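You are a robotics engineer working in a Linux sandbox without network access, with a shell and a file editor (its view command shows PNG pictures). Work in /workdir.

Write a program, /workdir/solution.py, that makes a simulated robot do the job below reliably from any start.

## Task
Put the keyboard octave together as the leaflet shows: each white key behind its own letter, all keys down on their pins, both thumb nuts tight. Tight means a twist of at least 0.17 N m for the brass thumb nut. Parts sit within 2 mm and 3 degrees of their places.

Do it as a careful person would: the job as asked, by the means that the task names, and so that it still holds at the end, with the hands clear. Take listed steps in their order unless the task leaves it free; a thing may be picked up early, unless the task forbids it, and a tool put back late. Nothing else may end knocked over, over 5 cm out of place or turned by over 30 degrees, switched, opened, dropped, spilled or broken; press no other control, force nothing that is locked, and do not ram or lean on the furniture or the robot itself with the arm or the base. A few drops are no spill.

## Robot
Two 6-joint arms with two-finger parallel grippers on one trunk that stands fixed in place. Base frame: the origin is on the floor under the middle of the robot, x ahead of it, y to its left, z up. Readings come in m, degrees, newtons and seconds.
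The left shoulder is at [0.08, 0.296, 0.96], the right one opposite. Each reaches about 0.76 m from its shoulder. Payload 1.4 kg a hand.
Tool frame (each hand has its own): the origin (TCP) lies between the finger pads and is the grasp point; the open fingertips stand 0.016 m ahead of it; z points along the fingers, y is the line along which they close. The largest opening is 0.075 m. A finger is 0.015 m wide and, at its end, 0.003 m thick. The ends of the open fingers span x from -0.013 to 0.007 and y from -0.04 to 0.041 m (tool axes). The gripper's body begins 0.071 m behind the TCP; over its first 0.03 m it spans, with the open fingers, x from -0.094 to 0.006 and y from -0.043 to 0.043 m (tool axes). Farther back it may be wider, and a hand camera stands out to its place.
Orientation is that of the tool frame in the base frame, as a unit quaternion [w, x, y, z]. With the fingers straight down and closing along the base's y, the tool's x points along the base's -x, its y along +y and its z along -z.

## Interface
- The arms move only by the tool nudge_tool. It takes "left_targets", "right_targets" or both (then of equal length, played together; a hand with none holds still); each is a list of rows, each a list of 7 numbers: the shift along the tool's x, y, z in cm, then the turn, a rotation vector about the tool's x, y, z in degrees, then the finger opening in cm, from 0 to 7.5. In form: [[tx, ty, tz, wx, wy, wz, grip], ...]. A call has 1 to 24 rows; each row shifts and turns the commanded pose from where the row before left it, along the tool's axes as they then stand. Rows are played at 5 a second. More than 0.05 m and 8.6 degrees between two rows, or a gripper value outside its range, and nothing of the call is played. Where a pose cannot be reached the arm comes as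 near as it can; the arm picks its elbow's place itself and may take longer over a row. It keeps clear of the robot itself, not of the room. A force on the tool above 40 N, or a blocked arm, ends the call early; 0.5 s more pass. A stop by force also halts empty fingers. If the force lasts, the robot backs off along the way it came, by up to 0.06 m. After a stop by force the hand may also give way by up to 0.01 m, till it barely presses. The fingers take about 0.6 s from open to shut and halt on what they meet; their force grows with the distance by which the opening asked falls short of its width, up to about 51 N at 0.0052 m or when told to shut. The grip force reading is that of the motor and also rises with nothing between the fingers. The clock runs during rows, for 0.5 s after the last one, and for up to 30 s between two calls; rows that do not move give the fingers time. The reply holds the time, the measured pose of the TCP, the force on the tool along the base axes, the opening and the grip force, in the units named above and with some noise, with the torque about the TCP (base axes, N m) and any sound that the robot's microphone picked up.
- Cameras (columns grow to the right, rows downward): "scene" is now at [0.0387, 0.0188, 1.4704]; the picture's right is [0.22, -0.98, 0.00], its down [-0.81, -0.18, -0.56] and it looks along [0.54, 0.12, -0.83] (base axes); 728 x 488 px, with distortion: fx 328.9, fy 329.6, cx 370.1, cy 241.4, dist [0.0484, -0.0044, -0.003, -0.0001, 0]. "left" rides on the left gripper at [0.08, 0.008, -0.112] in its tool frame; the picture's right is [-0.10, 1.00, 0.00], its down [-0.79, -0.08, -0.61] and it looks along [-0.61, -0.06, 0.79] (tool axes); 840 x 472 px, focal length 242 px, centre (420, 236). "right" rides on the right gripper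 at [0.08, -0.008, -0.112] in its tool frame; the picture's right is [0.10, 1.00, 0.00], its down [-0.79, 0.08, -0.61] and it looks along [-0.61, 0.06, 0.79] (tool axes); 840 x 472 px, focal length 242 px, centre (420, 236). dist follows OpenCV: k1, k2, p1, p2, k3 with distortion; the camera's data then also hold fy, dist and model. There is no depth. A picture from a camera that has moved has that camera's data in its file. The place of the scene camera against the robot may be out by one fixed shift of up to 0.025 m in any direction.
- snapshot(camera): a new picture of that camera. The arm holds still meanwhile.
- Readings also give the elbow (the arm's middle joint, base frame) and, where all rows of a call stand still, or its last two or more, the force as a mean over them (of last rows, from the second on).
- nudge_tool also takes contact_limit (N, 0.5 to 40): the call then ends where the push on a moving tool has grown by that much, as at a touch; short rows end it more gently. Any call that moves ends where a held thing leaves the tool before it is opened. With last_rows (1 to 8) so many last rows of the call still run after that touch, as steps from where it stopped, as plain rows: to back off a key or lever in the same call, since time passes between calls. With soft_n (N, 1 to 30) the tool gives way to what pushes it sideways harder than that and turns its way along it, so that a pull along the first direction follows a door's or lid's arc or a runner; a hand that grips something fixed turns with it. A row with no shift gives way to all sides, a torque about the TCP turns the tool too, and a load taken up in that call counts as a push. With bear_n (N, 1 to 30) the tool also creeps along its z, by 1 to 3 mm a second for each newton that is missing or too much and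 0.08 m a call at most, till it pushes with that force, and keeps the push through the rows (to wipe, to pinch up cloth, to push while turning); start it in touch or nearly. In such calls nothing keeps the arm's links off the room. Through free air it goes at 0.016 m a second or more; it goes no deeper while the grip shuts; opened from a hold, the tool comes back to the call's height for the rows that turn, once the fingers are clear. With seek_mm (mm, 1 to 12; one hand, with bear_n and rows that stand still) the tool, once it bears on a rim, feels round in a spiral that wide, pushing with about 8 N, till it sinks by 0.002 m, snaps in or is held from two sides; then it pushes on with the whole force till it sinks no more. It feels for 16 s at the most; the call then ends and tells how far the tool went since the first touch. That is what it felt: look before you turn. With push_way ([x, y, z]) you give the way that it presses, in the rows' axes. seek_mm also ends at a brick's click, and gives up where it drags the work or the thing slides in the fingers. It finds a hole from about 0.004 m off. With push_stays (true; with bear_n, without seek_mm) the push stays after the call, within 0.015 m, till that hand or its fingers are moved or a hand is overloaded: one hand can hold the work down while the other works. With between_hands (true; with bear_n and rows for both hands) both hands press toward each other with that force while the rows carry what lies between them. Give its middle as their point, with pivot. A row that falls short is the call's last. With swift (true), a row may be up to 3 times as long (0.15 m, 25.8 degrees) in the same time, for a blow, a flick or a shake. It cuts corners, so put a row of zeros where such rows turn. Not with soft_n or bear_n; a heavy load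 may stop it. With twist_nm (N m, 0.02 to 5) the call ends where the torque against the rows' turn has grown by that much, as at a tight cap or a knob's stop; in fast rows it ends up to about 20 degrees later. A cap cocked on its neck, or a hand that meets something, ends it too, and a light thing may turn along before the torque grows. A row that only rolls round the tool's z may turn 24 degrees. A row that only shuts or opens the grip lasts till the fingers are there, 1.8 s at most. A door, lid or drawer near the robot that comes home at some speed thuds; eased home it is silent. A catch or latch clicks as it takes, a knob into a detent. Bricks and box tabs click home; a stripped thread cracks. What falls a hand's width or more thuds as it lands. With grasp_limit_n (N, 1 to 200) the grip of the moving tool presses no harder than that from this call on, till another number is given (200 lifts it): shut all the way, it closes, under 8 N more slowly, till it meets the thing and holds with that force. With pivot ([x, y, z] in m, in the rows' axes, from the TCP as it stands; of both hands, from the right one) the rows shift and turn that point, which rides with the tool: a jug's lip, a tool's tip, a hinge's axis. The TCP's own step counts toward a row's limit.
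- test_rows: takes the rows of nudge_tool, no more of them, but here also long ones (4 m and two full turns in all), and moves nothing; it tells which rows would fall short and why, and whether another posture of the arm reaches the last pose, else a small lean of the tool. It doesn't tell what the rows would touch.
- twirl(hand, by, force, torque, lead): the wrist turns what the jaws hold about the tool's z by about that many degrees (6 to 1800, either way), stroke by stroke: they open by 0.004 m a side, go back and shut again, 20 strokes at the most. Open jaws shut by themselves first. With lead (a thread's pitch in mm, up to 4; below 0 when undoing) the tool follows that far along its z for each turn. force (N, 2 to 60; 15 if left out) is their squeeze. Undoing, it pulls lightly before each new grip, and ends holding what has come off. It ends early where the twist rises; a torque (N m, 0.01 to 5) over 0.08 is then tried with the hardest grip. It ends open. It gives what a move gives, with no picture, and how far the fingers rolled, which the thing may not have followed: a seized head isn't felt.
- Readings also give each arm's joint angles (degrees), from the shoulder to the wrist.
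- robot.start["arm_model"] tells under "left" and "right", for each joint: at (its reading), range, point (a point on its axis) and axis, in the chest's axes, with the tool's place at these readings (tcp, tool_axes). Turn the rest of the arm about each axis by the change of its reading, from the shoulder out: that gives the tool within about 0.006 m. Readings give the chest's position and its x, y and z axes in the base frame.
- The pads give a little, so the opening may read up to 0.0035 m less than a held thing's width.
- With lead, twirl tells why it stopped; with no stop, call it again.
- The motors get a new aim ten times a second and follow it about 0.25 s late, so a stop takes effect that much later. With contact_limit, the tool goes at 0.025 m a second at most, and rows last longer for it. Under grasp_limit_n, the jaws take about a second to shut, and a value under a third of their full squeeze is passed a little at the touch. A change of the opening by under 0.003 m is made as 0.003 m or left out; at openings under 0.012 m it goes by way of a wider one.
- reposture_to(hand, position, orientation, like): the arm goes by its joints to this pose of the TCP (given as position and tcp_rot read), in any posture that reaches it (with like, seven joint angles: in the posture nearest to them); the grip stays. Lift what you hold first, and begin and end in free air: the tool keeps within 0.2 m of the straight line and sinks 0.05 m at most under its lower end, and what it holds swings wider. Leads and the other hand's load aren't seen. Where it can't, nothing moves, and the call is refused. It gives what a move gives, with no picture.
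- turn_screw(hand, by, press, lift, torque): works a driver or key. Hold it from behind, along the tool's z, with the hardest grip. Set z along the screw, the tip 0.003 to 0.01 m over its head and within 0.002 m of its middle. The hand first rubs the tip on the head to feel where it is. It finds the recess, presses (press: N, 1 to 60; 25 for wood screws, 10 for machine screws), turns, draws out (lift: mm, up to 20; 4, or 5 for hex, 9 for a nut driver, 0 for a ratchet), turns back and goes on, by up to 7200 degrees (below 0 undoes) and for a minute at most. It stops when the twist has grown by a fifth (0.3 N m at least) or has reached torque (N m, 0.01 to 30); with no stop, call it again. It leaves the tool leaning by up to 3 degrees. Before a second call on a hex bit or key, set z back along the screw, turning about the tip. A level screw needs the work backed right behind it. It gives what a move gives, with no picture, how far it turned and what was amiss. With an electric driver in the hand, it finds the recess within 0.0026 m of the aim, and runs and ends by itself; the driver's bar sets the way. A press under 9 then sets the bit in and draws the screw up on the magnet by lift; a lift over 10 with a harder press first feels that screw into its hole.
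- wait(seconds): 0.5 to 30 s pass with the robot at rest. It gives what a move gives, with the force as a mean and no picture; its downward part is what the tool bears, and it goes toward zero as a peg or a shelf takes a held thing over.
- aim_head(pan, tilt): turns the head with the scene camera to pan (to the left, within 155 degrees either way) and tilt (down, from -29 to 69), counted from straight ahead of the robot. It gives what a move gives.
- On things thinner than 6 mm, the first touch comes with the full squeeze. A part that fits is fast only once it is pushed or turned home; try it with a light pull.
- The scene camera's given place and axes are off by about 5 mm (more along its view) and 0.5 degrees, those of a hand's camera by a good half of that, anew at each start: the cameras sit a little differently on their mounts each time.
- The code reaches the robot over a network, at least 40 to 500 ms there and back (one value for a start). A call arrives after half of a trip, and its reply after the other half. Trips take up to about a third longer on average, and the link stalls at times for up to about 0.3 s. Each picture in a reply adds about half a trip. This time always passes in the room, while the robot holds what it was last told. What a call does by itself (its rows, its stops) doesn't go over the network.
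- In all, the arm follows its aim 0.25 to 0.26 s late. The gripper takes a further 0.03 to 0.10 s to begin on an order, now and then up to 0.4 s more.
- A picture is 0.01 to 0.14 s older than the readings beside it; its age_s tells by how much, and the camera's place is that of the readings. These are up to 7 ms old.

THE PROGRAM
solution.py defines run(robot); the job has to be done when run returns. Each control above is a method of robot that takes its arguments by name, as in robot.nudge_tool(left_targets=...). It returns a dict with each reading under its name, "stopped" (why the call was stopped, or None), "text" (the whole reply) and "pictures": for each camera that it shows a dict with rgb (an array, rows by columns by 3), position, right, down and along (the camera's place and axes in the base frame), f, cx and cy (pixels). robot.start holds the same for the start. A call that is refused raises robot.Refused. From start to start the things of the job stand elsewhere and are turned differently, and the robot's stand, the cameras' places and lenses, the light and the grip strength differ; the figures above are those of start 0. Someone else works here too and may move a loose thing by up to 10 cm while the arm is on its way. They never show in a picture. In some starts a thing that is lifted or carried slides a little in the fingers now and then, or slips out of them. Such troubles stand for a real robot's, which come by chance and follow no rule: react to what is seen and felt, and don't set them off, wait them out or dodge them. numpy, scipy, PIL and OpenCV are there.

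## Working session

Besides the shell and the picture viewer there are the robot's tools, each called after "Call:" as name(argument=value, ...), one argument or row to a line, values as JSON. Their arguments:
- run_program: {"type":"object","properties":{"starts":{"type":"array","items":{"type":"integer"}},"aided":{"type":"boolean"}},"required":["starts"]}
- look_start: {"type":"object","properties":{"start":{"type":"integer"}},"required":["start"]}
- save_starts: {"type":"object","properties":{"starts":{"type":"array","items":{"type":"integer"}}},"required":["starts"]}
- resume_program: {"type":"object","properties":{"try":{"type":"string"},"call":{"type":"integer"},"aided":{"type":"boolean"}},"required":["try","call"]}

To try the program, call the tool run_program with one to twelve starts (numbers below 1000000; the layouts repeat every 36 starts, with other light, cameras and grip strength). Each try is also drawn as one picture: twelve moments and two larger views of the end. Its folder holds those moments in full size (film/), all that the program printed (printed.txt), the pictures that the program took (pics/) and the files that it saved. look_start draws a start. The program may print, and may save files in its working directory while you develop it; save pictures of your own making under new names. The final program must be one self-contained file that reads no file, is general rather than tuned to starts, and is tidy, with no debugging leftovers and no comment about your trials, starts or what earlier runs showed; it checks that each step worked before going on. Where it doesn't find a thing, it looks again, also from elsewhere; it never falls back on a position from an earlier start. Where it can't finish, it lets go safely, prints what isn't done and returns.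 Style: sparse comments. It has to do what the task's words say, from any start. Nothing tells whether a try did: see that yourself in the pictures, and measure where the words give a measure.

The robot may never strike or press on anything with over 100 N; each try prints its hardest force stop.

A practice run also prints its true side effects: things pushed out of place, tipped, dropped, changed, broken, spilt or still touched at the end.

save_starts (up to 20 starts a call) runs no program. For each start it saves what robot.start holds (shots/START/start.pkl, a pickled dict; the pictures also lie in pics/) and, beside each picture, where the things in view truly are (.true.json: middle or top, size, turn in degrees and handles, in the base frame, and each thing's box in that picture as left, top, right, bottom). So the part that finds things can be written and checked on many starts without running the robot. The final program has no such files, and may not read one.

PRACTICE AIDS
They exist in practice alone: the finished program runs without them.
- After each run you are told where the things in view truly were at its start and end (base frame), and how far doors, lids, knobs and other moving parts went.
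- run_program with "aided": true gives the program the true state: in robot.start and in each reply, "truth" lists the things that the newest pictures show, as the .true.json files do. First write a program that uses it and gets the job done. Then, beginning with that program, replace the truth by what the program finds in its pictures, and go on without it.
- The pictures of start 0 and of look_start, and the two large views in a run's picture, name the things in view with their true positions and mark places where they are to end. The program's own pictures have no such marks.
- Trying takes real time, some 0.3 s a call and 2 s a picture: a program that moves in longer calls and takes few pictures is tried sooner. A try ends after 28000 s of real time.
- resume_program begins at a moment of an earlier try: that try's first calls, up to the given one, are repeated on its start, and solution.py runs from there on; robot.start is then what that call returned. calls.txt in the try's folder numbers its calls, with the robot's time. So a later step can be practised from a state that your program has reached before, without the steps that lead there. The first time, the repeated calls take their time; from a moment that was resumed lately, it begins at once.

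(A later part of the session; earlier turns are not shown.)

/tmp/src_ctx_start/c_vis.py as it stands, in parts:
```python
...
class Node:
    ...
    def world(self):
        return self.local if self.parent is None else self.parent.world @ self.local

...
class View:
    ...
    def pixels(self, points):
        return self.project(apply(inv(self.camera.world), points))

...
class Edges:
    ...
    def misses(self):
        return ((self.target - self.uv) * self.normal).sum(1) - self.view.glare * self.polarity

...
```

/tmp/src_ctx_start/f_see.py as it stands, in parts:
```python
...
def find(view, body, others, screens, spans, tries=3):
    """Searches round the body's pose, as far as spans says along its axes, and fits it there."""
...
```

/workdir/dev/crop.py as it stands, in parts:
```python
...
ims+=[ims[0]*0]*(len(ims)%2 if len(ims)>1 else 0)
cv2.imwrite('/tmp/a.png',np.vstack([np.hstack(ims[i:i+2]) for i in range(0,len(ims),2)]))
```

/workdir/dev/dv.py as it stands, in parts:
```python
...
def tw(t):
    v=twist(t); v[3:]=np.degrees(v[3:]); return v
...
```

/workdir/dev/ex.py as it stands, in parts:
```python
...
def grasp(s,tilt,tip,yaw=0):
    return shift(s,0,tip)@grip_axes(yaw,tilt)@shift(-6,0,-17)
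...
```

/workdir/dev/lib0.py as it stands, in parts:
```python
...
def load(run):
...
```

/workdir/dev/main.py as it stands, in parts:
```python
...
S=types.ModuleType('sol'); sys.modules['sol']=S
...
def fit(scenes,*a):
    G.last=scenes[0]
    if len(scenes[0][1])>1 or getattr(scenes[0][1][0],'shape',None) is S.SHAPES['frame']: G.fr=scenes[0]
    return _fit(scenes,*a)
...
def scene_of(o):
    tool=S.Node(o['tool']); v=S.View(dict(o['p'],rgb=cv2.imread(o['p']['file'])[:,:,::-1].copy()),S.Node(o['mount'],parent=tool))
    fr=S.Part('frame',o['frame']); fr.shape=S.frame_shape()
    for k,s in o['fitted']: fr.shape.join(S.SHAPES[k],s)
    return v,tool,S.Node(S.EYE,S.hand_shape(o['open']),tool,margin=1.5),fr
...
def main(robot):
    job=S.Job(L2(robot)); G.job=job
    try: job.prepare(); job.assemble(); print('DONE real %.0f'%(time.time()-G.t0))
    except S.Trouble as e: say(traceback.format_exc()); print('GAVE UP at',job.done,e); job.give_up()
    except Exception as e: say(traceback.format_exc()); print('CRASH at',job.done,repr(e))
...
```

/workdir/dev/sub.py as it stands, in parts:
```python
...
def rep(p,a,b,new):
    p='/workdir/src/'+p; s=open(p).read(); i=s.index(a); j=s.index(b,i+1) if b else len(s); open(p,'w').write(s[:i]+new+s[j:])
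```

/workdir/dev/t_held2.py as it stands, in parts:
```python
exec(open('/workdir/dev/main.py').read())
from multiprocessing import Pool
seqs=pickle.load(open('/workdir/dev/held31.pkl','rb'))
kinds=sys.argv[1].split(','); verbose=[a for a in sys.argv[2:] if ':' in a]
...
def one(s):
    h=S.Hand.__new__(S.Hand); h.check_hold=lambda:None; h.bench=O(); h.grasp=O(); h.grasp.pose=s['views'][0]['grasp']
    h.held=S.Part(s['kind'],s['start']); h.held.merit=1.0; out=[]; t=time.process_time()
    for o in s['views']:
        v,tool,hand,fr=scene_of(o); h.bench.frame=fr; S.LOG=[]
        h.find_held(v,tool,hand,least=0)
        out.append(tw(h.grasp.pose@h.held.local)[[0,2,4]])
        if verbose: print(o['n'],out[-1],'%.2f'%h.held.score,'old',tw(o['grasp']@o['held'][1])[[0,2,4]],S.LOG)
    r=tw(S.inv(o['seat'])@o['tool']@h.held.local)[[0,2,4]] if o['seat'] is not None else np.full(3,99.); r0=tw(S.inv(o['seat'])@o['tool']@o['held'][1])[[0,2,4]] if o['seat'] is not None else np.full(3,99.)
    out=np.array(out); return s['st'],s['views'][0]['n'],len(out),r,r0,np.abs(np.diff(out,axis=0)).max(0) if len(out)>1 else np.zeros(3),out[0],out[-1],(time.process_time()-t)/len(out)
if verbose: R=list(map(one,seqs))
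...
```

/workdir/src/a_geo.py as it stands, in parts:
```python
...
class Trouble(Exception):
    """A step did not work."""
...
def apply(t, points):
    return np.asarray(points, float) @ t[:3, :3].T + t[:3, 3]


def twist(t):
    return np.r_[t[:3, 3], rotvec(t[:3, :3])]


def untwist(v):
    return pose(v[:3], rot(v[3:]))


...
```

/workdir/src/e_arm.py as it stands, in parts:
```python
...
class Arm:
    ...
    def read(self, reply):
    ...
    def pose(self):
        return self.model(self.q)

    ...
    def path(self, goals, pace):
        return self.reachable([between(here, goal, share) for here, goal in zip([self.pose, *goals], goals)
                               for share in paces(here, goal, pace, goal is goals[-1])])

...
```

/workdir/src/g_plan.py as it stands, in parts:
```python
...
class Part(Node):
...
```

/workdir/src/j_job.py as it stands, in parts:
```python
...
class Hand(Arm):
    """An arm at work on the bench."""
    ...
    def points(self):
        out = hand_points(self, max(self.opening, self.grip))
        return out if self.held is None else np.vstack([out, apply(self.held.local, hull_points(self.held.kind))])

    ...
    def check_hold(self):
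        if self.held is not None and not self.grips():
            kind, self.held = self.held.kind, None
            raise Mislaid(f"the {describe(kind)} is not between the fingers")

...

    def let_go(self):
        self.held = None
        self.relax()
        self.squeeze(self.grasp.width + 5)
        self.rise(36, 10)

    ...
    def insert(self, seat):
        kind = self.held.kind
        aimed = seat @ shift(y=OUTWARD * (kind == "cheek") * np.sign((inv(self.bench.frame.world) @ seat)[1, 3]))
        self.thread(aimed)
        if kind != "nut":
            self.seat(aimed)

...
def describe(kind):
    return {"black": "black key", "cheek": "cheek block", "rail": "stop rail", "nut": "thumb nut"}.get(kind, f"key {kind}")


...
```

```bash
cd /workdir; cat > /tmp/var.py <<'EOF'
STAYS = np.r_[0.7, 0.5, 0.7, np.radians([0.5, 0.8, 0.5])]
IN_HAND = np.r_[2.0, 0.5, 2.0, np.radians([0.5, 2.0, 0.5])]
def find_held(self, view, tool, hand, least=0.45):
    held, sigma, screens = self.held, tool.sigma, [hand, self.bench.frame]
    held.parent, held.sigma, tool.sigma = tool, STAYS, None
    def level(t):
        x, _, z, _, pitch, _ = twist(self.grasp.pose @ t)
        return inv(self.grasp.pose) @ untwist(np.array([x, 0, z, 0, pitch, 0]))
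    held.local = level(held.local)
    edges = fit([(view, [held], screens)], (3, 2, 1.5))[0]
    found = [(held.score, held.score, held.local, held.prior)]
    LOG.append('%.2f %s'%(held.score,tw(self.grasp.pose@held.local)[[0,2,4]].round(1)))
    near = np.argsort(np.linalg.norm(edges.world - view.camera.world[:3, 3], axis=1))
    near = near[np.abs(edges.tangents[near, 1]) > 0.7]
    near = near[edges.strength[near] > 0.7 * edges.strength[near].max(initial=0)][:4] if VAR==1 else near[np.argsort(edges.points[near,0]+edges.points[near,2])][:4]
    for reach in (6, 22):
        if max(item[0] for item in found) > 0.85 * held.merit:
            break
        held.local, held.sigma = level(found[0][2]), IN_HAND
        find(view, held, [], screens, [(reach, 1.25), (0, 0), (0.6 * reach, 1.5), (0, 0), (reach, 2), (0, 0)])
        jump = np.abs(((view.pixels(apply(held.world, edges.points[near])) - edges.uv[near]) * edges.normal[near]).sum(1)).mean() if len(near) else 9
        found.append((held.score - (0.06 + reach / 400 if jump > 2 else 0.35), held.score, held.local, level(held.local)))
        LOG.append('%.2f %s j%.1f'%(held.score,tw(self.grasp.pose@held.local)[[0,2,4]].round(1),jump))
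    _, held.score, held.local, held.prior = max(found, key=lambda item: item[0])
    held.merit, tool.sigma = max(held.score, 0.9 * held.merit), sigma
Hand.find_held=find_held
VAR=0
EOF
python dev/t_held2.py black; python dev/t_held2.py white;  python dev/t_held2.py cheek; python dev/t_held2.py rail; python dev/t_held2.py nut
```

```text
12 338 12 end [-0.4  -0.28  2.35] old [  3.38  19.12 -11.32] jump [0.35 0.23 0.38] in [ 0.97 -0.21 -0.23] [ 0.73 -0.24 -0.28]
13 357 21 end [-3.67  2.44  0.78] old [-3.67  2.39  0.81] jump [4.94 2.8  1.61] in [-0.03 -0.03  0.01] [-5.22  2.41  2.52]
13 484 5 end [ 2.57  0.14 -1.02] old [ 0.51  1.21 -0.56] jump [0.29 0.22 0.57] in [-0.15  0.19 -0.07] [0.06 0.16 0.43]
13 510 26 end [-3.05  3.57 -0.13] old [-2.49  3.39  0.36] jump [4.7  3.59 2.32] in [0.32 0.41 0.2 ] [-4.15  3.68  1.32]
13 658 8 end [-0.68  0.68 -0.08] old [0.56 0.06 0.18] jump [2.54 1.66 0.88] in [-0.81 -0.93 -0.  ] [-3.15  0.65  0.75]
16 389 9 end [-0.13  2.28 -1.69] old [-2.37  2.45 -1.19] jump [2.33 0.52 1.33] in [-2.12 -1.16 -0.07] [ 0.12 -1.74 -1.36]
16 444 20 end [-1.05 -1.13  2.44] old [-1.97  2.74 -0.42] jump [0.14 0.25 0.51] in [-0.34 -0.89  0.02] [-0.63 -1.   -0.22]
17 683 2 end [  2.28  36.63 -10.36] old [  2.31  36.59 -10.39] jump [ 2.78  4.35 10.14] in [-1.6   0.37 -0.47] [  1.18  -3.98 -10.61]
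17 703 11 end [-4.33  0.8   2.52] old [ 0.01 -1.36 -0.73] jump [3.75 2.45 2.36] in [ 0.08 -0.46 -0.11] [-3.92  2.03  2.22]
19 353 14 end [-3.96  1.99  3.59] old [-2.43  3.05  0.25] jump [3.59 3.01 0.89] in [ 0.49  0.89 -0.43] [-3.36  3.58  0.8 ]
19 493 14 end [-1.49 -1.58  3.  ] old [-1.26  1.66  0.39] jump [0.85 0.75 0.41] in [ 0.98  1.23 -0.19] [-0.1   0.63 -0.96]
20 425 6 end [-3.88  6.94 -0.78] old [ 0.71  7.19 -4.32] jump [0.21 0.28 0.2 ] in [-0.2  -0.97 -0.52] [-0.41 -0.6  -0.87]
20 456 18 end [-3.15  2.04  0.41] old [ 4.39  5.41 -5.85] jump [1.11 4.55 0.76] in [-0.09  0.19 -0.88] [ 0.8  -4.09 -0.12]
new median [0.04 0.38 0.09] q80 dev [1.42 1.43 0.87] q95 [3.82 2.02 2.39]
old median [-0.39  1.2   0.12] q80 dev [2.1  1.85 1.41] q95 [4.43 4.08 3.64]
52 seqs; cpu/view 0.05
11 238 6 end [0.09 6.4  0.15] old [-0.07  6.49  0.22] jump [0.12 0.09 0.07] in [ 0.21 -0.05 -0.24] [ 0.13 -0.04 -0.15]
12 138 5 end [ 0.71  7.89 -0.35] old [ 0.61  7.99 -0.33] jump [0.06 0.06 0.04] in [ 0.67  1.19 -0.06] [ 0.59  1.31 -0.06]
13 192 8 end [-0.59  5.85  0.08] old [-0.41  6.03 -0.17] jump [0.15 0.51 1.25] in [-0.8  -0.48  0.03] [-0.65 -0.06 -1.24]
14 184 5 end [-0.36  7.58 -0.02] old [-0.52  7.64  0.08] jump [0.33 0.2  0.27] in [-1.23  0.18 -0.08] [-1.55  0.44  0.19]
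15 219 5 end [-0.11  7.01 -0.04] old [-0.07  7.15 -0.14] jump [0.05 0.04 0.06] in [-0.25  0.49  0.  ] [-0.24  0.56 -0.04]
16 179 7 end [-0.01  7.84 -0.02] old [-0.05  7.9  -0.01] jump [0.22 0.12 0.23] in [-1.17 -0.19 -0.01] [-1.32 -0.18  0.15]
17 138 6 end [0.15 7.26 0.08] old [ 0.26  7.98 -0.34] jump [0.36 0.23 0.29] in [ 0.2   0.92 -0.1 ] [0.02 0.93 0.06]
18 170 6 end [ 0.02  7.92 -0.16] old [-0.06  8.12 -0.18] jump [0.21 0.11 0.29] in [ 0.44  0.89 -0.01] [0.19 1.11 0.16]
19 190 6 end [0.34 7.11 0.12] old [0.35 7.09 0.12] jump [0.04 0.13 0.06] in [ 1.46  0.35 -0.19] [ 1.5   0.34 -0.22]
20 177 6 end [0.64 7.59 0.11] old [0.64 7.73 0.05] jump [0.11 0.14 0.06] in [ 1.28  0.7  -0.08] [ 1.17  0.78 -0.06]
21 216 6 end [ 0.27  8.08 -0.12] old [ 0.42  8.06 -0.26] jump [0.05 0.05 0.07] in [ 0.51  0.66 -0.32] [ 0.49  0.66 -0.3 ]
new median [0.04 0.59 0.12] q80 dev [0.63 0.9  0.21] q95 [0.79 7.08 0.43]
old median [-0.04  0.75  0.08] q80 dev [0.68 0.76 0.23] q95 [0.81 7.17 0.35]
79 seqs; cpu/view 0.03
12 572 20 end [-0.53  8.2   0.28] old [-0.36  8.54  0.08] jump [0.59 0.34 0.41] in [-0.09 -0.77 -0.  ] [ 0.02  0.31 -1.91]
12 670 15 end [-0.37  8.75  0.4 ] old [-0.47  8.88  0.4 ] jump [0.2  0.27 0.21] in [ 1.91  0.98 -0.06] [1.57 1.4  0.02]
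13 704 11 end [ 0.36  7.5  -0.11] old [ 0.48  7.55 -0.19] jump [0.43 0.47 0.3 ] in [ 0.31 -0.02 -0.63] [-0.15  0.19 -0.68]
13 757 10 end [-0.58  8.28  0.04] old [-0.38  8.26 -0.04] jump [0.3  0.16 0.17] in [ 1.88 -0.25 -0.44] [ 1.84 -0.09 -0.57]
14 620 9 end [-0.63  6.6  -0.09] old [-0.46  6.65 -0.17] jump [0.31 0.13 0.17] in [ 0.81 -0.78 -0.53] [ 0.41 -0.56 -0.69]
14 684 9 end [-1.21  6.21  0.22] old [-1.01  6.29  0.1 ] jump [0.43 0.11 0.29] in [ 0.15 -0.41 -0.27] [ 0.08 -0.06 -0.69]
15 531 10 end [-0.4   5.74  1.31] old [-0.27  8.79 -0.08] jump [0.5  0.73 0.3 ] in [ 0.71  0.92 -0.14] [0.43 0.25 0.14]
15 576 17 end [-0.99  7.69 -0.06] old [-1.05  7.72 -0.05] jump [0.16 0.15 0.08] in [ 3.53  1.67 -0.12] [ 3.4   1.88 -0.36]
16 678 10 end [-1.84  4.01  0.62] old [-2.53  4.29  0.77] jump [0.5  0.18 0.32] in [-0.15 -0.26 -0.09] [-0.81  0.18 -0.34]
16 768 8 end [-0.71  7.43  0.23] old [-0.67  7.48  0.18] jump [0.3  0.13 0.12] in [ 0.55 -0.41 -0.04] [ 0.52 -0.41 -0.11]
17 783 12 end [-0.56  8.41 -0.2 ] old [-0.94  8.54 -0.09] jump [0.35 1.41 2.2 ] in [ 1.8   0.09 -0.16] [ 2.25  1.88 -3.17]
17 869 10 end [-0.26  8.84 -0.03] old [-1.58  9.51  0.99] jump [0.22 0.45 0.27] in [-0.94  0.82  0.39] [-1.09  1.1   0.39]
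18 674 8 end [-0.75  4.29  0.57] old [-0.8   4.32  0.57] jump [0.78 0.12 0.28] in [-1.13 -3.33  0.34] [-1.63 -2.98 -0.07]
18 718 9 end [-0.13  8.86 -0.01] old [-0.28  8.99 -0.01] jump [0.48 0.11 0.2 ] in [-1.13  1.14 -0.11] [-1.36  1.14 -0.07]
19 678 48 end [-0.89  7.03  0.19] old [-1.34  7.44  0.32] jump [0.53 0.14 0.28] in [-0.91 -0.23  0.06] [-1.26  0.4  -0.54]
19 836 10 end [-1.29  7.44  0.48] old [-1.19  7.46  0.41] jump [0.46 0.26 0.22] in [-0.25 -0.29 -0.06] [-0.07 -0.39 -0.28]
20 614 10 end [-0.61  7.9  -0.01] old [-0.61  7.75  0.06] jump [0.18 0.89 0.28] in [-0.75 -0.82 -0.7 ] [-0.78 -1.74 -0.55]
20 669 8 end [-1.5   6.22  0.57] old [-0.99  6.03  0.36] jump [0.4  0.97 0.55] in [ 1.23 -2.15 -0.03] [ 1.3  -2.15 -0.13]
21 653 18 end [-0.96  8.24  0.06] old [-0.95  8.52 -0.08] jump [0.24 0.38 0.25] in [-0.25  0.17  0.11] [-0.02  0.43 -0.57]
21 730 8 end [-1.47  5.15  0.89] old [-1.14  5.27  0.68] jump [0.48 0.42 0.23] in [ 0.35 -0.55 -0.24] [ 0.22 -0.41 -0.29]
new median [-0.67  7.47  0.21] q80 dev [0.66 1.46 0.37] q95 [1.04 3.2  0.71]
old median [-0.87  7.63  0.09] q80 dev [0.59 1.66 0.35] q95 [1.36 3.31 0.69]
26 seqs; cpu/view 0.06
14 719 34 end [ -5.48 -12.91  12.04] old [-1.01  2.39 -0.44] jump [0.43 0.25 0.59] in [-0.56  0.14 -0.07] [-1.22 -0.75 -2.27]
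18 759 16 end [ 1.29  3.93 -1.59] old [-0.26  1.79  0.39] jump [0.12 0.14 0.46] in [ 0.15  1.08 -0.11] [0.31 1.34 1.53]
19 874 46 end [-5.19  1.31 11.01] old [ 0.55 16.41 -0.57] jump [2.56 2.67 3.74] in [0.15 0.78 0.12] [ 0.37  1.74 -7.51]
19 999 50 end [-4.24  1.88  9.2 ] old [-0.1  17.88 -0.97] jump [2.38 5.45 5.85] in [ 0.07  0.02 -0.15] [ 0.61  3.68 -9.97]
19 1153 20 end [-4.5  -6.59  6.93] old [-0.7   4.17 -0.66] jump [0.24 0.38 0.45] in [-0.57  0.38  0.1 ] [-1.09 -0.62 -1.52]
20 702 17 end [ 0.18  3.19 -0.31] old [-0.21  4.14 -0.64] jump [0.4  0.29 1.28] in [-0.21 -0.48  0.19] [-0.88 -0.61  1.86]
new median [-0.51  1.4   0.92] q80 dev [3.94 2.39 7.83] q95 [ 4.81 10.83 10.55]
old median [-0.29  2.68  0.13] q80 dev [0.79 1.74 0.76] q95 [ 0.85 14.38  0.93]
20 seqs; cpu/view 0.04
12 755 4 end [0.17 5.73 0.43] old [-0.04  5.82  0.46] jump [0.05 0.11 0.19] in [ 0.62  1.39 -0.25] [0.63 1.21 0.1 ]
12 960 4 end [ 1.05  5.18 -0.21] old [0.1  5.84 0.08] jump [0.03 0.02 0.02] in [0.3  0.4  0.11] [0.31 0.39 0.08]
13 892 6 end [ 1.34  5.33 -0.16] old [-0.24  5.86  0.59] jump [0.02 0.05 0.2 ] in [ 0.12 -0.77  0.05] [ 0.14 -0.77  0.28]
13 1066 6 end [ 0.55  5.21 -0.28] old [ 0.53  5.23 -0.31] jump [0.04 0.03 0.06] in [1.78 0.75 0.07] [ 1.74  0.7  -0.01]
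14 813 7 end [-0.29  5.86  0.46] old [-0.17  5.84  0.29] jump [0.05 0.12 0.18] in [ 0.5   0.96 -0.34] [ 0.55  0.85 -0.04]
15 667 9 end [-2.11  7.02 -0.13] old [ 0.53  6.97 -0.2 ] jump [1.3  0.37 7.77] in [ 0.39 -0.12  0.02] [-0.87  0.25  8.12]
15 773 4 end [-0.69  6.07  0.24] old [ 1.69  5.57 -0.2 ] jump [0.09 0.24 0.06] in [-2.75 -5.39  0.08] [-2.8  -5.59 -0.02]
16 872 7 end [ 0.6   5.42 -0.13] old [-1.85  6.71  0.52] jump [0.04 0.06 0.13] in [-0.28 -0.22 -0.1 ] [-0.26 -0.31  0.11]
16 1019 4 end [0.5  5.49 0.24] old [-0.36  6.03  0.17] jump [0.01 0.03 0.08] in [ 1.97  0.38 -0.12] [ 1.98  0.36 -0.13]
17 962 7 end [-1.17  6.37  0.22] old [ 0.95  5.87 -0.22] jump [0.04 0.1  0.28] in [-0.51 -0.03 -0.05] [-0.51 -0.08 -0.02]
17 1093 6 end [0.53 6.21 0.84] old [ 0.74  6.39 -0.32] jump [0.16 0.32 0.36] in [1.06 1.15 0.15] [ 0.82  0.81 -0.29]
18 813 13 end [-1.3   6.33  0.51] old [0.25 6.12 0.14] jump [0.04 0.09 0.16] in [ 0.4  -0.07 -0.3 ] [ 0.45 -0.12  0.04]
18 936 5 end [0.13 5.94 0.26] old [-0.04  6.06  0.13] jump [0.09 0.09 0.16] in [-0.52 -0.7  -0.06] [-0.42 -0.55 -0.16]
19 1219 7 end [ 0.72  5.66 -0.2 ] old [-1.    6.47  0.58] jump [0.03 0.09 0.46] in [ 0.9   0.63 -0.16] [0.94 0.46 0.44]
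19 1401 4 end [ 1.2   7.23 -0.07] old [ 0.61  7.79 -0.38] jump [0.06 0.07 0.1 ] in [ 1.18  0.12 -0.18] [ 1.27  0.07 -0.09]
20 781 14 end [-0.71  6.04  0.18] old [-0.73  6.12  0.1 ] jump [0.04 0.03 0.14] in [0.22 0.41 0.15] [0.19 0.43 0.07]
20 913 4 end [-2.11  7.86 -0.44] old [-1.11  7.33  0.1 ] jump [0.01 0.03 0.05] in [-0.44 -1.23  0.22] [-0.46 -1.26  0.21]
21 861 5 end [-0.08  5.98  0.19] old [-0.16  6.04  0.17] jump [0.07 0.04 0.1 ] in [-0.45  0.08 -0.18] [-0.38  0.04 -0.  ]
21 985 5 end [0.72 5.47 0.07] old [ 0.27  5.71 -0.14] jump [0.03 0.02 0.17] in [-1.05 -0.77  0.02] [-1.08 -0.78 -0.14]
new median [0.17 5.94 0.18] q80 dev [1.24 0.74 0.38] q95 [2.28 1.35 0.62]
old median [-0.04  6.04  0.1 ] q80 dev [0.97 0.72 0.42] q95 [1.74 1.33 0.48]
21 seqs; cpu/view 0.04
```

```bash
cd /workdir; python dev/t_held2.py black 13:510 17:703 19:353 20:456| cut -c1-190 | grep j; cat > /tmp/e.py <<'EOF'
exec(open('/workdir/dev/main.py').read())
seqs=pickle.load(open('/workdir/dev/held31.pkl','rb'))
ims=[]
for spec in sys.argv[1:]:
    st,n=map(int,spec.split(':'))
    s,o=[(s,o) for s in seqs if s['st']==st for o in s['views'] if o['n']==n][0]
    v,tool,hand,fr=scene_of(o); held=S.Part('black',s['start'],tool); held.sigma=np.r_[0.7, 0.5, 0.7, np.radians([0.5, 0.8, 0.5])]
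    e=S.fit([(v,[held],[hand,fr])],(3,2,1.5))[0]
    lo,hi=e.uv.min(0)-10,e.uv.max(0)+10; im=cv2.imread(o['p']['file']); im=(255*(im/255.)**0.55).astype(np.uint8); k=800/(hi-lo)[1]
    c=(lo+hi)/2; M=np.array([[k,0,140-c[0]*k],[0,k,400-c[1]*k]]); b=cv2.warpAffine(im,M,(280,800),flags=cv2.INTER_CUBIC)
    for u,m,t in zip(e.uv,e.misses()/e.noise,e.strength): cv2.circle(b,tuple(np.int32(M@[*u,1])),1,(255,100,0) if t<5 else (0,255,0) if abs(m)<0.9 else (0,0,255),-1)
    b=b[::-1,::-1].copy(); cv2.putText(b,'%s %.2f'%(spec,held.score),(4,14),0,.5,(255,0,255),1); ims.append(b)
cv2.imwrite('/tmp/a.png',np.hstack(ims))
EOF
python /tmp/e.py 13:510 13:514 13:530 13:595 17:362 20:514
```

```text
514 [-4.83  4.14  2.67] 0.88 old [-4.86  4.14  2.69] ['0.69 [-0.1  0.6  0.3]', '0.88 [-4.8  4.1  2.7] j3.2']
525 [-1.2   1.48  1.43] 0.95 old [-1.33  1.58  1.47] ['0.62 [-4.7  4.   2.6]', '0.95 [-1.2  1.5  1.4] j3.5']
530 [-1.51  1.73  1.55] 0.70 old [-3.61  3.04  1.54] ['0.70 [-1.5  1.7  1.5]', '0.83 [-2.5  2.5  2. ] j0.6', '0.91 [-2.9  2.9  2.1] j1.1']
567 [-4.8   4.28  2.3 ] 0.89 old [-2.91  2.67  0.99] ['0.75 [-1.5  1.8  1.3]', '0.89 [-4.8  4.3  2.3] j3.3']
572 [-1.08  1.6   1.08] 0.92 old [-0.75  1.21  0.27] ['0.63 [-4.6  4.1  2.2]', '0.92 [-1.1  1.6  1.1] j3.6']
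603 [-4.02  3.61  1.23] 0.89 old [-4.79  4.36  1.64] ['0.68 [-1.4  1.9  1. ]', '0.89 [-4.   3.6  1.2] j3.9']
750 [-3.87  2.03  2.14] 0.88 old [-3.86  2.08  2.1 ] ['0.78 [-0.3 -0.9  0.1]', '0.88 [-3.9  2.   2.1] j3.8', '0.88 [-3.9  2.1  2.1] j3.9']
368 [-3.32  3.87  1.04] 0.86 old [-3.01  3.69  0.95] ['0.75 [0.3 0.9 0.1]', '0.86 [-3.3  3.9  1. ] j3.0']
409 [-3.25  4.07  1.17] 0.60 old [ 0.26  2.62 -2.45] ['0.60 [-3.3  4.1  1.2]', '0.90 [-0.1  2.8 -2.3] j0.2', '0.93 [ 0.7  2.2 -2.6] j0.8']
514 [-0.18 -0.15 -0.68] 0.70 old [ 3.24 -2.39 -2.44] ['0.70 [-0.2 -0.1 -0.7]', '0.94 [ 3.  -2.2 -2.4] j0.0', '0.94 [ 3.  -2.2 -2.4] j0.1']
547 [-0.1  -0.17 -0.9 ] 0.66 old [ 2.15  2.17 -4.83] ['0.66 [-0.1 -0.2 -0.9]', '0.88 [ 3.5 -4.  -1.7] j0.0', '0.88 [ 3.8 -4.3 -1.7] j0.1']
573 [-0.16  0.22 -0.6 ] 0.66 old [ 2.17 -4.6  -0.71] ['0.66 [-0.2  0.2 -0.6]', '0.93 [ 3.3 -5.1 -0.2] j0.2', '0.95 [ 5.8 -6.7 -1.4] j0.1']
588 [ 0.68 -4.24 -0.08] 0.89 old [ 0.75 -4.26 -0.12] ['0.65 [-0.2  0.2 -0.9]', '0.88 [ 2.3  0.5 -3.8] j0.1', '0.89 [ 0.7 -4.2 -0.1] j3.2']
13 510 26 end [-3.05  3.57 -0.13] old [-2.49  3.39  0.36] jump [4.7  3.59 2.32] in [0.32 0.41 0.2 ] [-4.15  3.68  1.32]
17 703 11 end [-4.33  0.8   2.52] old [ 0.01 -1.36 -0.73] jump [3.75 2.45 2.36] in [ 0.08 -0.46 -0.11] [-3.92  2.03  2.22]
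19 353 14 end [-3.96  1.99  3.59] old [-2.43  3.05  0.25] jump [3.59 3.01 0.89] in [ 0.49  0.89 -0.43] [-3.36  3.58  0.8 ]
20 456 18 end [-3.15  2.04  0.41] old [ 4.39  5.41 -5.85] jump [1.11 4.55 0.76] in [-0.09  0.19 -0.88] [ 0.8  -4.09 -0.12]
```

View /tmp/a.png

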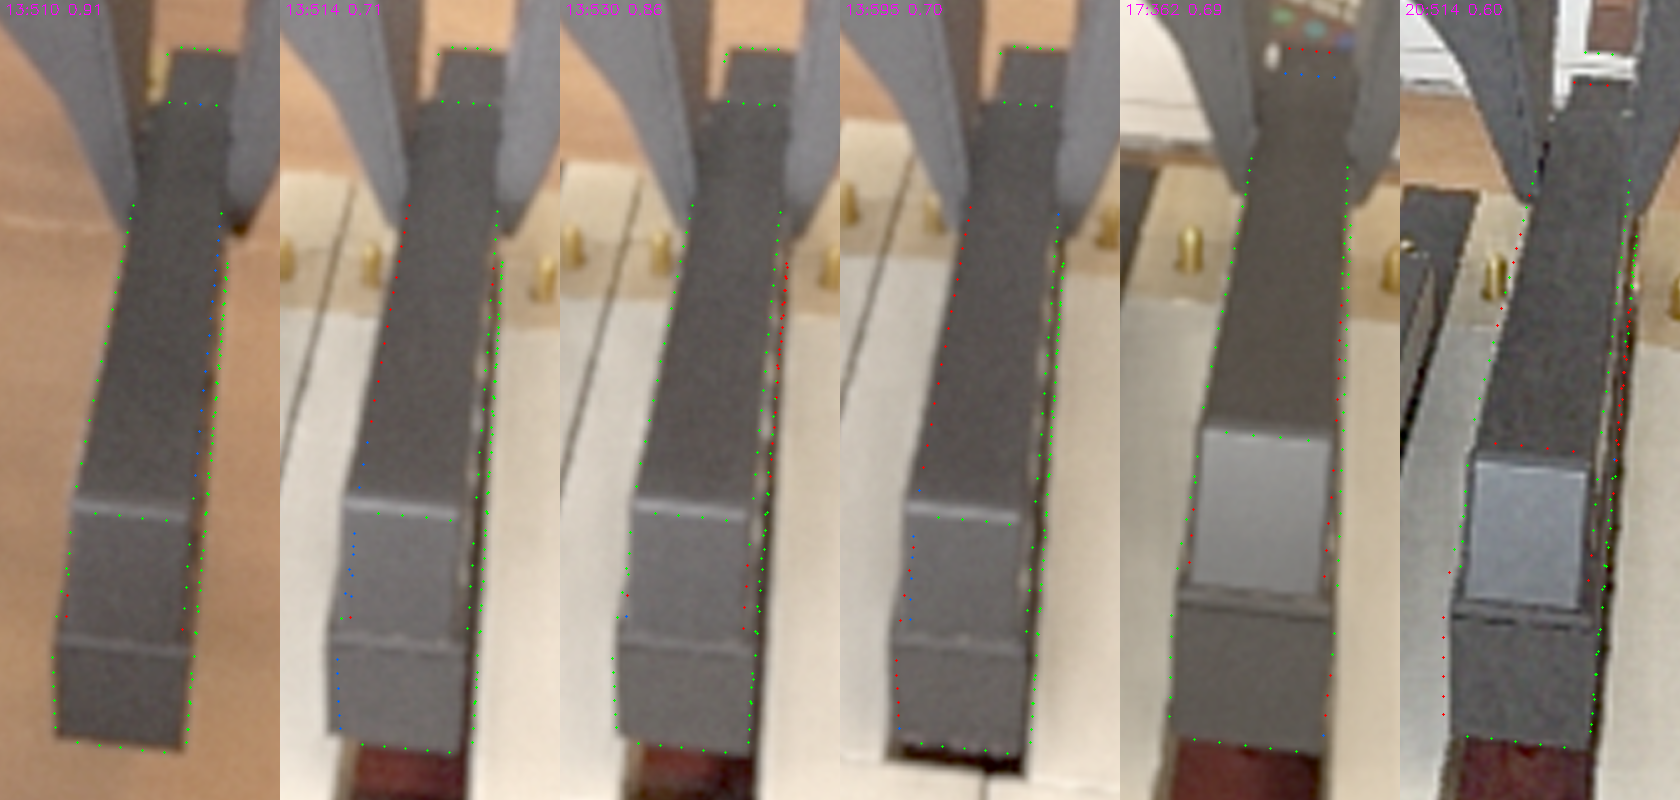

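```bash
cd /workdir; rm /tmp/var.py; python - <<'EOF'
import sys; sys.path.insert(0,'/workdir/dev')
from sub import *
rep('src/j_job.py','    def find_held(self','    def let_go(self','''    def find_held(self, view, tool, hand, least=0.45):
        """Finds how the part lies in the fingers, and searches if it has slid.

        A black key merges with the dark slot under it, so its first sighting stands till its front has plainly moved."""
        self.check_hold()
        held, sigma, found, screens = self.held, tool.sigma, [], [hand, self.bench.frame]
        dark, first = held.kind == "black", held.parent is None
        held.parent, tool.sigma, front = tool, None, [(-76.5, 0, 0), (-71.5, 0, 27.8)]
        x, _, z, _, pitch, _ = twist(self.grasp.pose @ held.local)
        start, before = inv(self.grasp.pose) @ untwist(np.array([x, 0, z, 0, pitch, 0])), view.pixels(apply(held.world, front))
        for reach, handicap in ((0, 0), (6, 0.035), (22, 0.08)):
            held.local = held.prior = held.local if dark and not reach else start
            held.sigma = IN_HAND * (1 if reach or not dark else [0.35, 1, 0.35, 1, 0.4, 1] if first else 0.01)
            if reach:
                find(view, held, [], screens, [(reach, 1.25), (0, 0), (0.6 * reach, 1.5), (0, 0), (reach, 2), (0, 0)])
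                if dark:
                    handicap += 0.06 if np.abs(view.pixels(apply(held.world, front)) - before)[:, 1].min() > 2.5 else 0.4
            else:
                fit([(view, [held], screens)], (3, 2, 1.5))
            found.append((held.score - handicap, held.local, held.prior))
            if reach and max(found, key=lambda item: item[0])[0] > 0.85 * held.merit:
                break
        held.score, held.local, held.prior = max(found, key=lambda item: item[0])
        held.merit, tool.sigma = max(held.score, 0.9 * held.merit), sigma
        if held.score < least - 0.1 * dark:
            raise Trouble(f"the {describe(held.kind)} can't be made out in the fingers")

''')
EOF
cat dev/sub.py; sed -i 's/(time.process_time()-t)\/len(out)$/(time.process_time()-t)\/len(out),min(sc),tw(h.grasp.pose@h.held.local)[[1,3,5]]/; s/out=\[\]; t=time/out=[]; sc=[]; t=time/; s/^        out.append(tw/        sc.append(h.held.score); out.append(tw/' dev/t_held2.py; cat >> dev/t_held2.py <<'EOF'
print('least scores',np.sort([r[9] for r in R])[:8]); print('lateral sd',np.std([r[10] for r in R],0))
EOF
python dev/t_held2.py black
```

```text
def sub(p,a,b,n=1):
    p='/workdir/src/'+p; s=open(p).read(); assert a in s,(p,a); open(p,'w').write(s.replace(a,b,n))
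def rep(p,a,b,new):
    p='/workdir/src/'+p; s=open(p).read(); i=s.index(a); j=s.index(b,i+1) if b else len(s); open(p,'w').write(s[:i]+new+s[j:])
12 295 7 end [-1.5   1.38  0.56] old [-5.42  3.78  1.8 ] jump [2.18 1.44 0.65] in [ 0.    0.2  -0.31] [-2.65  1.87  1.35]
12 338 12 end [ 2.62 10.28 -5.51] old [  3.38  19.12 -11.32] jump [6.74 3.93 5.85] in [ 1.09 -0.21 -0.36] [ 3.26 10.44 -8.14]
12 457 10 end [-2.23  3.01  1.66] old [-2.23  2.99  1.66] jump [3.46 3.62 2.33] in [ 0.4  -0.81 -0.1 ] [-1.28  1.06  1.53]
13 357 21 end [-3.69  2.4   0.82] old [-3.67  2.39  0.81] jump [4.07 2.23 1.43] in [ 1.15 -0.5  -0.43] [-5.24  2.36  2.56]
13 510 26 end [-3.29  3.94  0.61] old [-2.49  3.39  0.36] jump [4.41 3.33 2.2 ] in [0.43 0.3  0.17] [-4.39  4.05  2.06]
13 658 8 end [ 0.72 -0.03  0.1 ] old [0.56 0.06 0.18] jump [3.06 2.18 1.7 ] in [-0.79 -0.93 -0.03] [-1.76 -0.07  0.94]
14 303 18 end [-1.22  5.7  -0.41] old [-3.21  2.16  2.68] jump [1.11 4.84 2.87] in [-0.05 -0.04 -0.3 ] [-1.58  4.61 -2.95]
14 415 18 end [-2.14  0.96  0.48] old [-2.58  1.2   0.58] jump [3.87 5.01 2.74] in [-0.33  0.73 -0.16] [-2.09  1.87 -0.16]
14 528 6 end [-1.87  1.54  1.26] old [-0.47  0.47  0.25] jump [2.14 1.5  1.21] in [-1.08 -1.74 -0.47] [-3.91  0.41  0.93]
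15 371 7 end [ 0.21  4.5  -2.48] old [ 0.91  4.37 -2.59] jump [1.33 3.45 2.4 ] in [ 0.95  0.18 -0.08] [ 2.12  3.25 -3.13]
15 447 5 end [-2.56  1.86  0.41] old [-0.39  0.96  0.61] jump [2.59 1.17 0.58] in [-0.44 -0.31  0.08] [-3.29  0.99  0.7 ]
16 313 9 end [-0.81  0.6   0.33] old [-1.33  0.9   0.43] jump [1.66 4.68 2.18] in [0.13 1.09 0.08] [-0.41  1.61 -0.28]
16 389 9 end [-2.66  2.49 -1.13] old [-2.37  2.45 -1.19] jump [2.72 1.69 1.22] in [ 1.79 -3.1  -0.69] [-2.41 -1.51 -0.8 ]
16 444 20 end [-1.99  2.75 -0.41] old [-1.97  2.74 -0.42] jump [1.48 0.84 0.88] in [-0.44  0.07 -0.6 ] [-1.75  2.84 -3.07]
17 338 26 end [-5.88  2.94  1.26] old [-5.95  2.97  1.27] jump [4.55 2.86 4.12] in [-1.46  5.03 -2.22] [-5.88  3.67  0.77]
17 610 11 end [-2.91  5.05  1.12] old [-0.63  2.97 -0.14] jump [3.64 2.84 2.25] in [ 1.54  0.42 -0.59] [-1.06  2.96  0.13]
17 683 2 end [  2.31  36.59 -10.39] old [  2.31  36.59 -10.39] jump [ 2.81  4.49 10.1 ] in [-1.61  0.47 -0.55] [  1.21  -4.02 -10.65]
17 703 11 end [ 0.04 -1.38 -0.75] old [ 0.01 -1.36 -0.73] jump [3.96 2.15 2.87] in [ 0.33 -0.48 -0.4 ] [ 0.46 -0.13 -1.05]
18 286 16 end [-0.05  0.74 -0.8 ] old [-0.29  1.03 -0.25] jump [3.09 2.52 2.26] in [-0.41 -0.01 -0.58] [-0.95  0.47 -0.76]
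18 356 7 end [ 3.4  -1.56 -0.06] old [-0.56  0.52  0.8 ] jump [3.03 1.54 0.35] in [-0.17 -1.66 -0.34] [ 2.02 -2.58  0.03]
18 398 10 end [-0.35  0.03  0.12] old [-0.33  0.02  0.12] jump [1.69 3.39 2.74] in [ 1.42 -0.82 -1.38] [ 0.48 -0.85 -1.22]
18 471 9 end [-3.83  3.7   1.33] old [-4.47  4.14  1.53] jump [3.08 2.42 2.2 ] in [1.14 0.61 0.06] [-3.42  3.86  2.31]
18 531 12 end [-3.88  2.54 -0.71] old [-2.93  4.75 -2.52] jump [5.73 1.61 2.28] in [0.29 0.06 0.2 ] [-3.58  2.56  0.14]
19 353 14 end [-2.31  2.93  0.22] old [-2.43  3.05  0.25] jump [2.26 2.16 2.05] in [ 0.77  0.87 -0.75] [-1.76  4.59 -2.57]
19 458 7 end [-1.26  0.75  0.2 ] old [-1.19  0.69  0.18] jump [2.41 1.64 1.84] in [ 0.62 -0.78 -0.61] [-3.01  0.86  1.6 ]
19 493 14 end [-2.07  2.57  1.29] old [-1.26  1.66  0.39] jump [4.3  8.8  7.99] in [ 1.27  1.49 -0.61] [-0.96  4.73 -2.66]
19 564 14 end [ 0.85  0.94 -0.3 ] old [ 0.86  0.94 -0.3 ] jump [2.7  1.82 1.83] in [ 0.43 -0.77 -0.86] [-0.18 -0.29 -0.89]
20 382 8 end [ 0.07  5.19 -2.74] old [ 0.11  5.15 -2.74] jump [1.74 4.68 3.1 ] in [-0.68  0.22  0.46] [ 0.72  4.16 -3.38]
20 425 6 end [-0.32  1.01 -0.04] old [ 0.71  7.19 -4.32] jump [2.53 5.28 1.26] in [ 1.01 -1.98 -0.93] [ 3.17 -6.52 -0.13]
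20 456 18 end [ 3.89  5.7  -5.74] old [ 4.39  5.41 -5.85] jump [7.11 6.57 6.19] in [ 1.41  0.18 -2.44] [ 7.8  -0.37 -6.27]
21 396 22 end [ 3.71  1.5  -2.17] old [ 1.9   1.85 -1.89] jump [5.81 1.03 2.15] in [ 4.35 -1.07 -0.92] [ 7.5   0.49 -3.45]
new median [-0.35  1.18  0.08] q80 dev [2.31 1.83 1.17] q95 [3.91 4.26 2.69]
old median [-0.39  1.2   0.12] q80 dev [2.1  1.85 1.41] q95 [4.43 4.08 3.64]
52 seqs; cpu/view 0.12
least scores [0.7  0.71 0.72 0.74 0.76 0.78 0.79 0.79]
lateral sd [0.2  0.11 0.1 ]Traceback (most recent call last):
  File "<stdin>", line 3, in <module>
  File "/workdir/dev/sub.py", line 4, in rep
    p='/workdir/src/'+p; s=open(p).read(); i=s.index(a); j=s.index(b,i+1) if b else len(s); open(p,'w').write(s[:i]+new+s[j:])
                           ~~~~^^^
FileNotFoundError: [Errno 2] No such file or directory: '/workdir/src/src/j_job.py'
```

```bash
cd /workdir; python - <<'EOF'
import sys; sys.path.insert(0,'/workdir/dev')
from sub import *
rep('j_job.py','    def find_held(self','    def let_go(self','''    def find_held(self, view, tool, hand, least=0.45):
        """Finds how the part lies in the fingers, and searches if it has slid.

        A black key merges with the dark slot under it, so its first sighting stands till its front has plainly moved."""
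        self.check_hold()
        held, sigma, found, screens = self.held, tool.sigma, [], [hand, self.bench.frame]
        dark, firm = held.kind == "black", 0.01 if held.parent else np.array([0.35, 1, 0.35, 1, 0.4, 1])
        held.parent, tool.sigma, front = tool, None, [(-76.5, 0, 0), (-71.5, 0, 27.8)]
        x, _, z, _, pitch, _ = twist(self.grasp.pose @ held.local)
        start, before = inv(self.grasp.pose) @ untwist(np.array([x, 0, z, 0, pitch, 0])), view.pixels(apply(held.world, front))
        for reach, handicap in ((0, 0), (6, 0.035), (22, 0.08)):
            held.local, held.sigma = (held.local, IN_HAND * firm) if dark and not reach else (start, IN_HAND)
            held.prior = held.local
            if reach:
                find(view, held, [], screens, [(reach, 1.25), (0, 0), (0.6 * reach, 1.5), (0, 0), (reach, 2), (0, 0)])
                moved = np.abs(view.pixels(apply(held.world, front)) - before)[:, 1].min() > 2.5
                handicap += dark * (0.06 if moved else 0.4)
            else:
                fit([(view, [held], screens)], (3, 2, 1.5))
            found.append((held.score - handicap, held.local))
            if reach and max(score for score, _ in found) > 0.85 * held.merit:
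                break
        held.score, held.local = max(found, key=lambda item: item[0])
        held.merit, tool.sigma = max(held.score, 0.9 * held.merit), sigma
        if held.score < least - 0.1 * dark:
            raise Trouble(f"the {describe(held.kind)} can't be made out in the fingers")

''')
EOF
python dev/t_held2.py black
```

```text
12 338 12 end [-3.09  6.28  0.91] old [  3.38  19.12 -11.32] jump [3.79 3.6  0.84] in [ 0.97 -0.21 -0.23] [-2.26  6.19 -1.72]
13 484 5 end [ 2.35  0.15 -1.53] old [ 0.51  1.21 -0.56] jump [0. 0. 0.] in [-0.15  0.19 -0.07] [-0.15  0.19 -0.07]
14 303 18 end [-0.12  1.03  2.34] old [-3.21  2.16  2.68] jump [0. 0. 0.] in [-0.26 -0.   -0.19] [-0.27 -0.01 -0.21]
16 313 9 end [-1.49  0.95  0.49] old [-1.33  0.9   0.43] jump [2.14 1.87 0.19] in [1.05 0.08 0.07] [-1.09  1.95 -0.12]
16 389 9 end [-2.37  2.84 -0.41] old [-2.37  2.45 -1.19] jump [0. 0. 0.] in [-2.12 -1.16 -0.07] [-2.12 -1.16 -0.07]
16 444 20 end [-2.62  0.08  1.69] old [-1.97  2.74 -0.42] jump [1.91 1.03 0.98] in [-0.34 -0.89  0.02] [-2.25  0.14 -0.96]
17 338 26 end [-2.11  5.51 -2.54] old [-5.95  2.97  1.27] jump [2.88 4.6  6.21] in [-0.02 -0.03  0.07] [-2.13  6.27 -3.02]
17 683 2 end [  2.28  36.62 -10.36] old [  2.31  36.59 -10.39] jump [ 2.77  4.35 10.15] in [-1.6   0.37 -0.47] [  1.18  -3.98 -10.61]
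17 703 11 end [-0.34 -1.71  0.18] old [ 0.01 -1.36 -0.73] jump [0. 0. 0.] in [ 0.08 -0.46 -0.11] [ 0.08 -0.46 -0.11]
19 353 14 end [-2.77  3.3   0.47] old [-2.43  3.05  0.25] jump [2.72 4.06 1.89] in [ 0.49  0.89 -0.43] [-2.23  4.94 -2.32]
19 493 14 end [-0.77  1.42  0.75] old [-1.26  1.66  0.39] jump [0.57 2.44 3.01] in [ 0.98  1.23 -0.19] [ 0.41  3.68 -3.2 ]
20 425 6 end [-3.68  6.56 -0.43] old [ 0.71  7.19 -4.32] jump [0. 0. 0.] in [-0.2  -0.97 -0.52] [-0.2  -0.98 -0.52]
20 456 18 end [-3.79  2.36  0.51] old [ 4.39  5.41 -5.85] jump [0.24 3.97 0.86] in [-0.09  0.19 -0.88] [ 0.15 -3.78 -0.03]
21 396 22 end [-2.08  0.77 -0.01] old [ 1.9   1.85 -1.89] jump [0.79 0.59 2.03] in [ 0.31 -0.38 -0.41] [ 1.74 -0.37 -1.29]
new median [ 0.21  0.42 -0.01] q80 dev [1.71 1.15 0.92] q95 [3.14 3.98 1.67]
old median [-0.39  1.2   0.12] q80 dev [2.1  1.85 1.41] q95 [4.43 4.08 3.64]
52 seqs; cpu/view 0.14
least scores [0.45 0.52 0.53 0.54 0.55 0.55 0.57 0.6 ]
lateral sd [0.12 0.17 0.14]
```

```bash
cd /workdir; python dev/t_held2.py black 17:338 19:353 19:493 20:456 12:338 | awk '{k=$2$3$4$5; if (substr(k,1,8)!=substr(p,1,8)) print; p=k}' | cut -c1-100; awk '$1>=338 && $1<=406' runs/031_start12/trace.txt | cut -c1-150
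```

```text
338 [ 0.97 -0.21 -0.23] 0.96 old [ 1.09 -0.21 -0.36] []
376 [ 1.54  2.59 -1.07] 0.71 old [ 2.37  7.64 -4.47] []
392 [-2.26  6.19 -1.72] 0.82 old [-2.46  6.54 -1.78] []
338 [-0.02 -0.03  0.07] 0.86 old [-1.46  5.03 -2.22] []
517 [0.75 1.66 3.19] 0.68 old [-0.14  5.6  -3.66] []
525 [-2.13  6.27 -3.02] 0.79 old [-1.94  6.2  -3.1 ] []
353 [ 0.49  0.89 -0.43] 0.89 old [ 0.77  0.87 -0.75] []
429 [-2.23  4.94 -2.32] 0.79 old [-1.87  4.62 -2.45] []
493 [ 0.98  1.23 -0.19] 0.93 old [ 1.27  1.49 -0.61] []
533 [ 0.41  3.67 -3.2 ] 0.83 old [ 0.47  3.67 -3.27] []
456 [-0.09  0.19 -0.88] 0.93 old [ 1.41  0.18 -2.44] []
581 [ 0.15 -3.78 -0.03] 0.73 old [ 0.31 -3.86 -0.1 ] []
12 338 12 end [-3.09  6.28  0.91] old [  3.38  19.12 -11.32] jump [3.79 3.6  0.84] in [ 0.97 -0.21 -
17 338 26 end [-2.11  5.51 -2.54] old [-5.95  2.97  1.27] jump [2.88 4.6  6.21] in [-0.02 -0.03  0.0
19 353 14 end [-2.77  3.3   0.47] old [-2.43  3.05  0.25] jump [2.72 4.06 1.89] in [ 0.49  0.89 -0.4
19 493 14 end [-0.77  1.42  0.75] old [-1.26  1.66  0.39] jump [0.57 2.44 3.01] in [ 0.98  1.23 -0.1
20 456 18 end [-3.79  2.36  0.51] old [ 4.39  5.41 -5.85] jump [0.24 3.97 0.86] in [-0.09  0.19 -0.8
new median [-2.77  3.3   0.51] q80 dev [1.22 2.36 0.93] q95 [1.8  2.83 2.51]
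5 seqs; cpu/view 0.14
least scores [0.57 0.6  0.63 0.63 0.77]
lateral sd [0.16 0.19 0.11]
 338  585   pick= open 10.1 score 0.96 in hand [ 1.09  0.05 -0.21 -0.13 -0.36 -0.01]
 338  585   thread black
 340  591    sight= [ 1.21  2.97 44.8   0.52 -0.06  0.08] fr 0.94 held 0.91 [0.33 0.63 0.08]
 344  597    sight= [ 0.9   0.13 26.04 -0.12  0.17 -0.16] fr 0.91 held 0.89 [0.15 0.37 0.36]
 346  602    dip= True [-0.5  -0.14 20.19 -0.35  0.65 -0.1 ]
 347  603    lower= True [-1.15  0.2  11.64 -0.06  0.4  -0.04]
 348  603    sight= [-2.39 -0.46 12.44 -0.3   0.5   0.09] fr 0.92 held 0.93 [-1.02  1.38  0.41]
 348  603   seat 
 356  614    sight= [-4.92 -0.54 16.23 -0.17  1.18  0.01] fr 0.92 held 0.90 [-3.64  3.05  1.23]
 364  624    sight= [-5.52 -0.63 16.44 -0.36  1.12 -0.18] fr 0.92 held 0.86 [-5.04  3.96  1.68]
 372  635    sight= [-6.62 -0.58 16.42 -0.37  1.28 -0.13] fr 0.92 held 0.83 [-6.14  4.71  2.  ]
 375  642    lower= False [-5.62 -1.06  3.69 -0.05  0.85 -0.12]
 376  642    sight= [ 2.53  0.05  7.57  0.31 -5.75 -0.55] fr 0.91 held 0.71 [ 2.37  7.64 -4.47]
 384  654    sight= [-1.33 -0.63 13.62 -0.6   0.86  0.04] fr 0.94 held 0.84 [-0.35  6.67 -3.29]
 392  665    sight= [-3.29 -0.55 15.83 -0.55  2.13  0.08] fr 0.94 held 0.91 [-2.46  6.54 -1.78]
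 400  676    sight= [-3.99 -0.28 12.72 -0.44  0.71  0.24] fr 0.93 held 0.84 [-3.14  7.84 -2.  ]
 403  684    lower= False [-3.12 -1.06  6.17 -0.31  0.67  0.13]
 404  684    sight= [  3.38   0.73  19.12   0.05 -11.32   0.06] fr 0.91 held 0.72 [  3.62  19.31 -13.95]
 404  684   seat RAISED Trouble("the right arm can't reach along its way")
 404  684  carry RAISED Trouble("the right arm can't reach along its way")
 405  687   set_down right
```

```bash
cd /workdir; cat > /tmp/e.py <<'EOF'
exec(open('/workdir/dev/main.py').read())
seqs=pickle.load(open('/workdir/dev/held31.pkl','rb'))
for s in seqs:
    if s['kind']=='rail' and len(s['views'])>3 and '%d:%d'%(s['st'],s['views'][0]['n']) in sys.argv[1:]:
        g=s['views'][0]['grasp']; print('start',s['st'],s['views'][0]['hand'],'tilt %.0f'%np.degrees(np.arccos(-g[2,2])),'at',S.apply(g,S.TIP).round())
        for o in s['views'][1:36]:
            r=S.inv(o['seat'])@o['tool']@o['held'][1]
            a,b=(S.apply(r,p)-p for p in np.array([(-S.STUD_Y,0,0),(S.STUD_Y,0,0)]))
            print(o['n'],'near',a.round(1),'far',b.round(1)[1:],'roll %.1f'%tw(r)[3],'creep %.1f'%tw(g@o['held'][1])[4])
EOF
python /tmp/e.py 19:874 14:719 18:759 20:702 | paste - - | column -t -s$'\t'
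```

```text
bash: column: command not found
```

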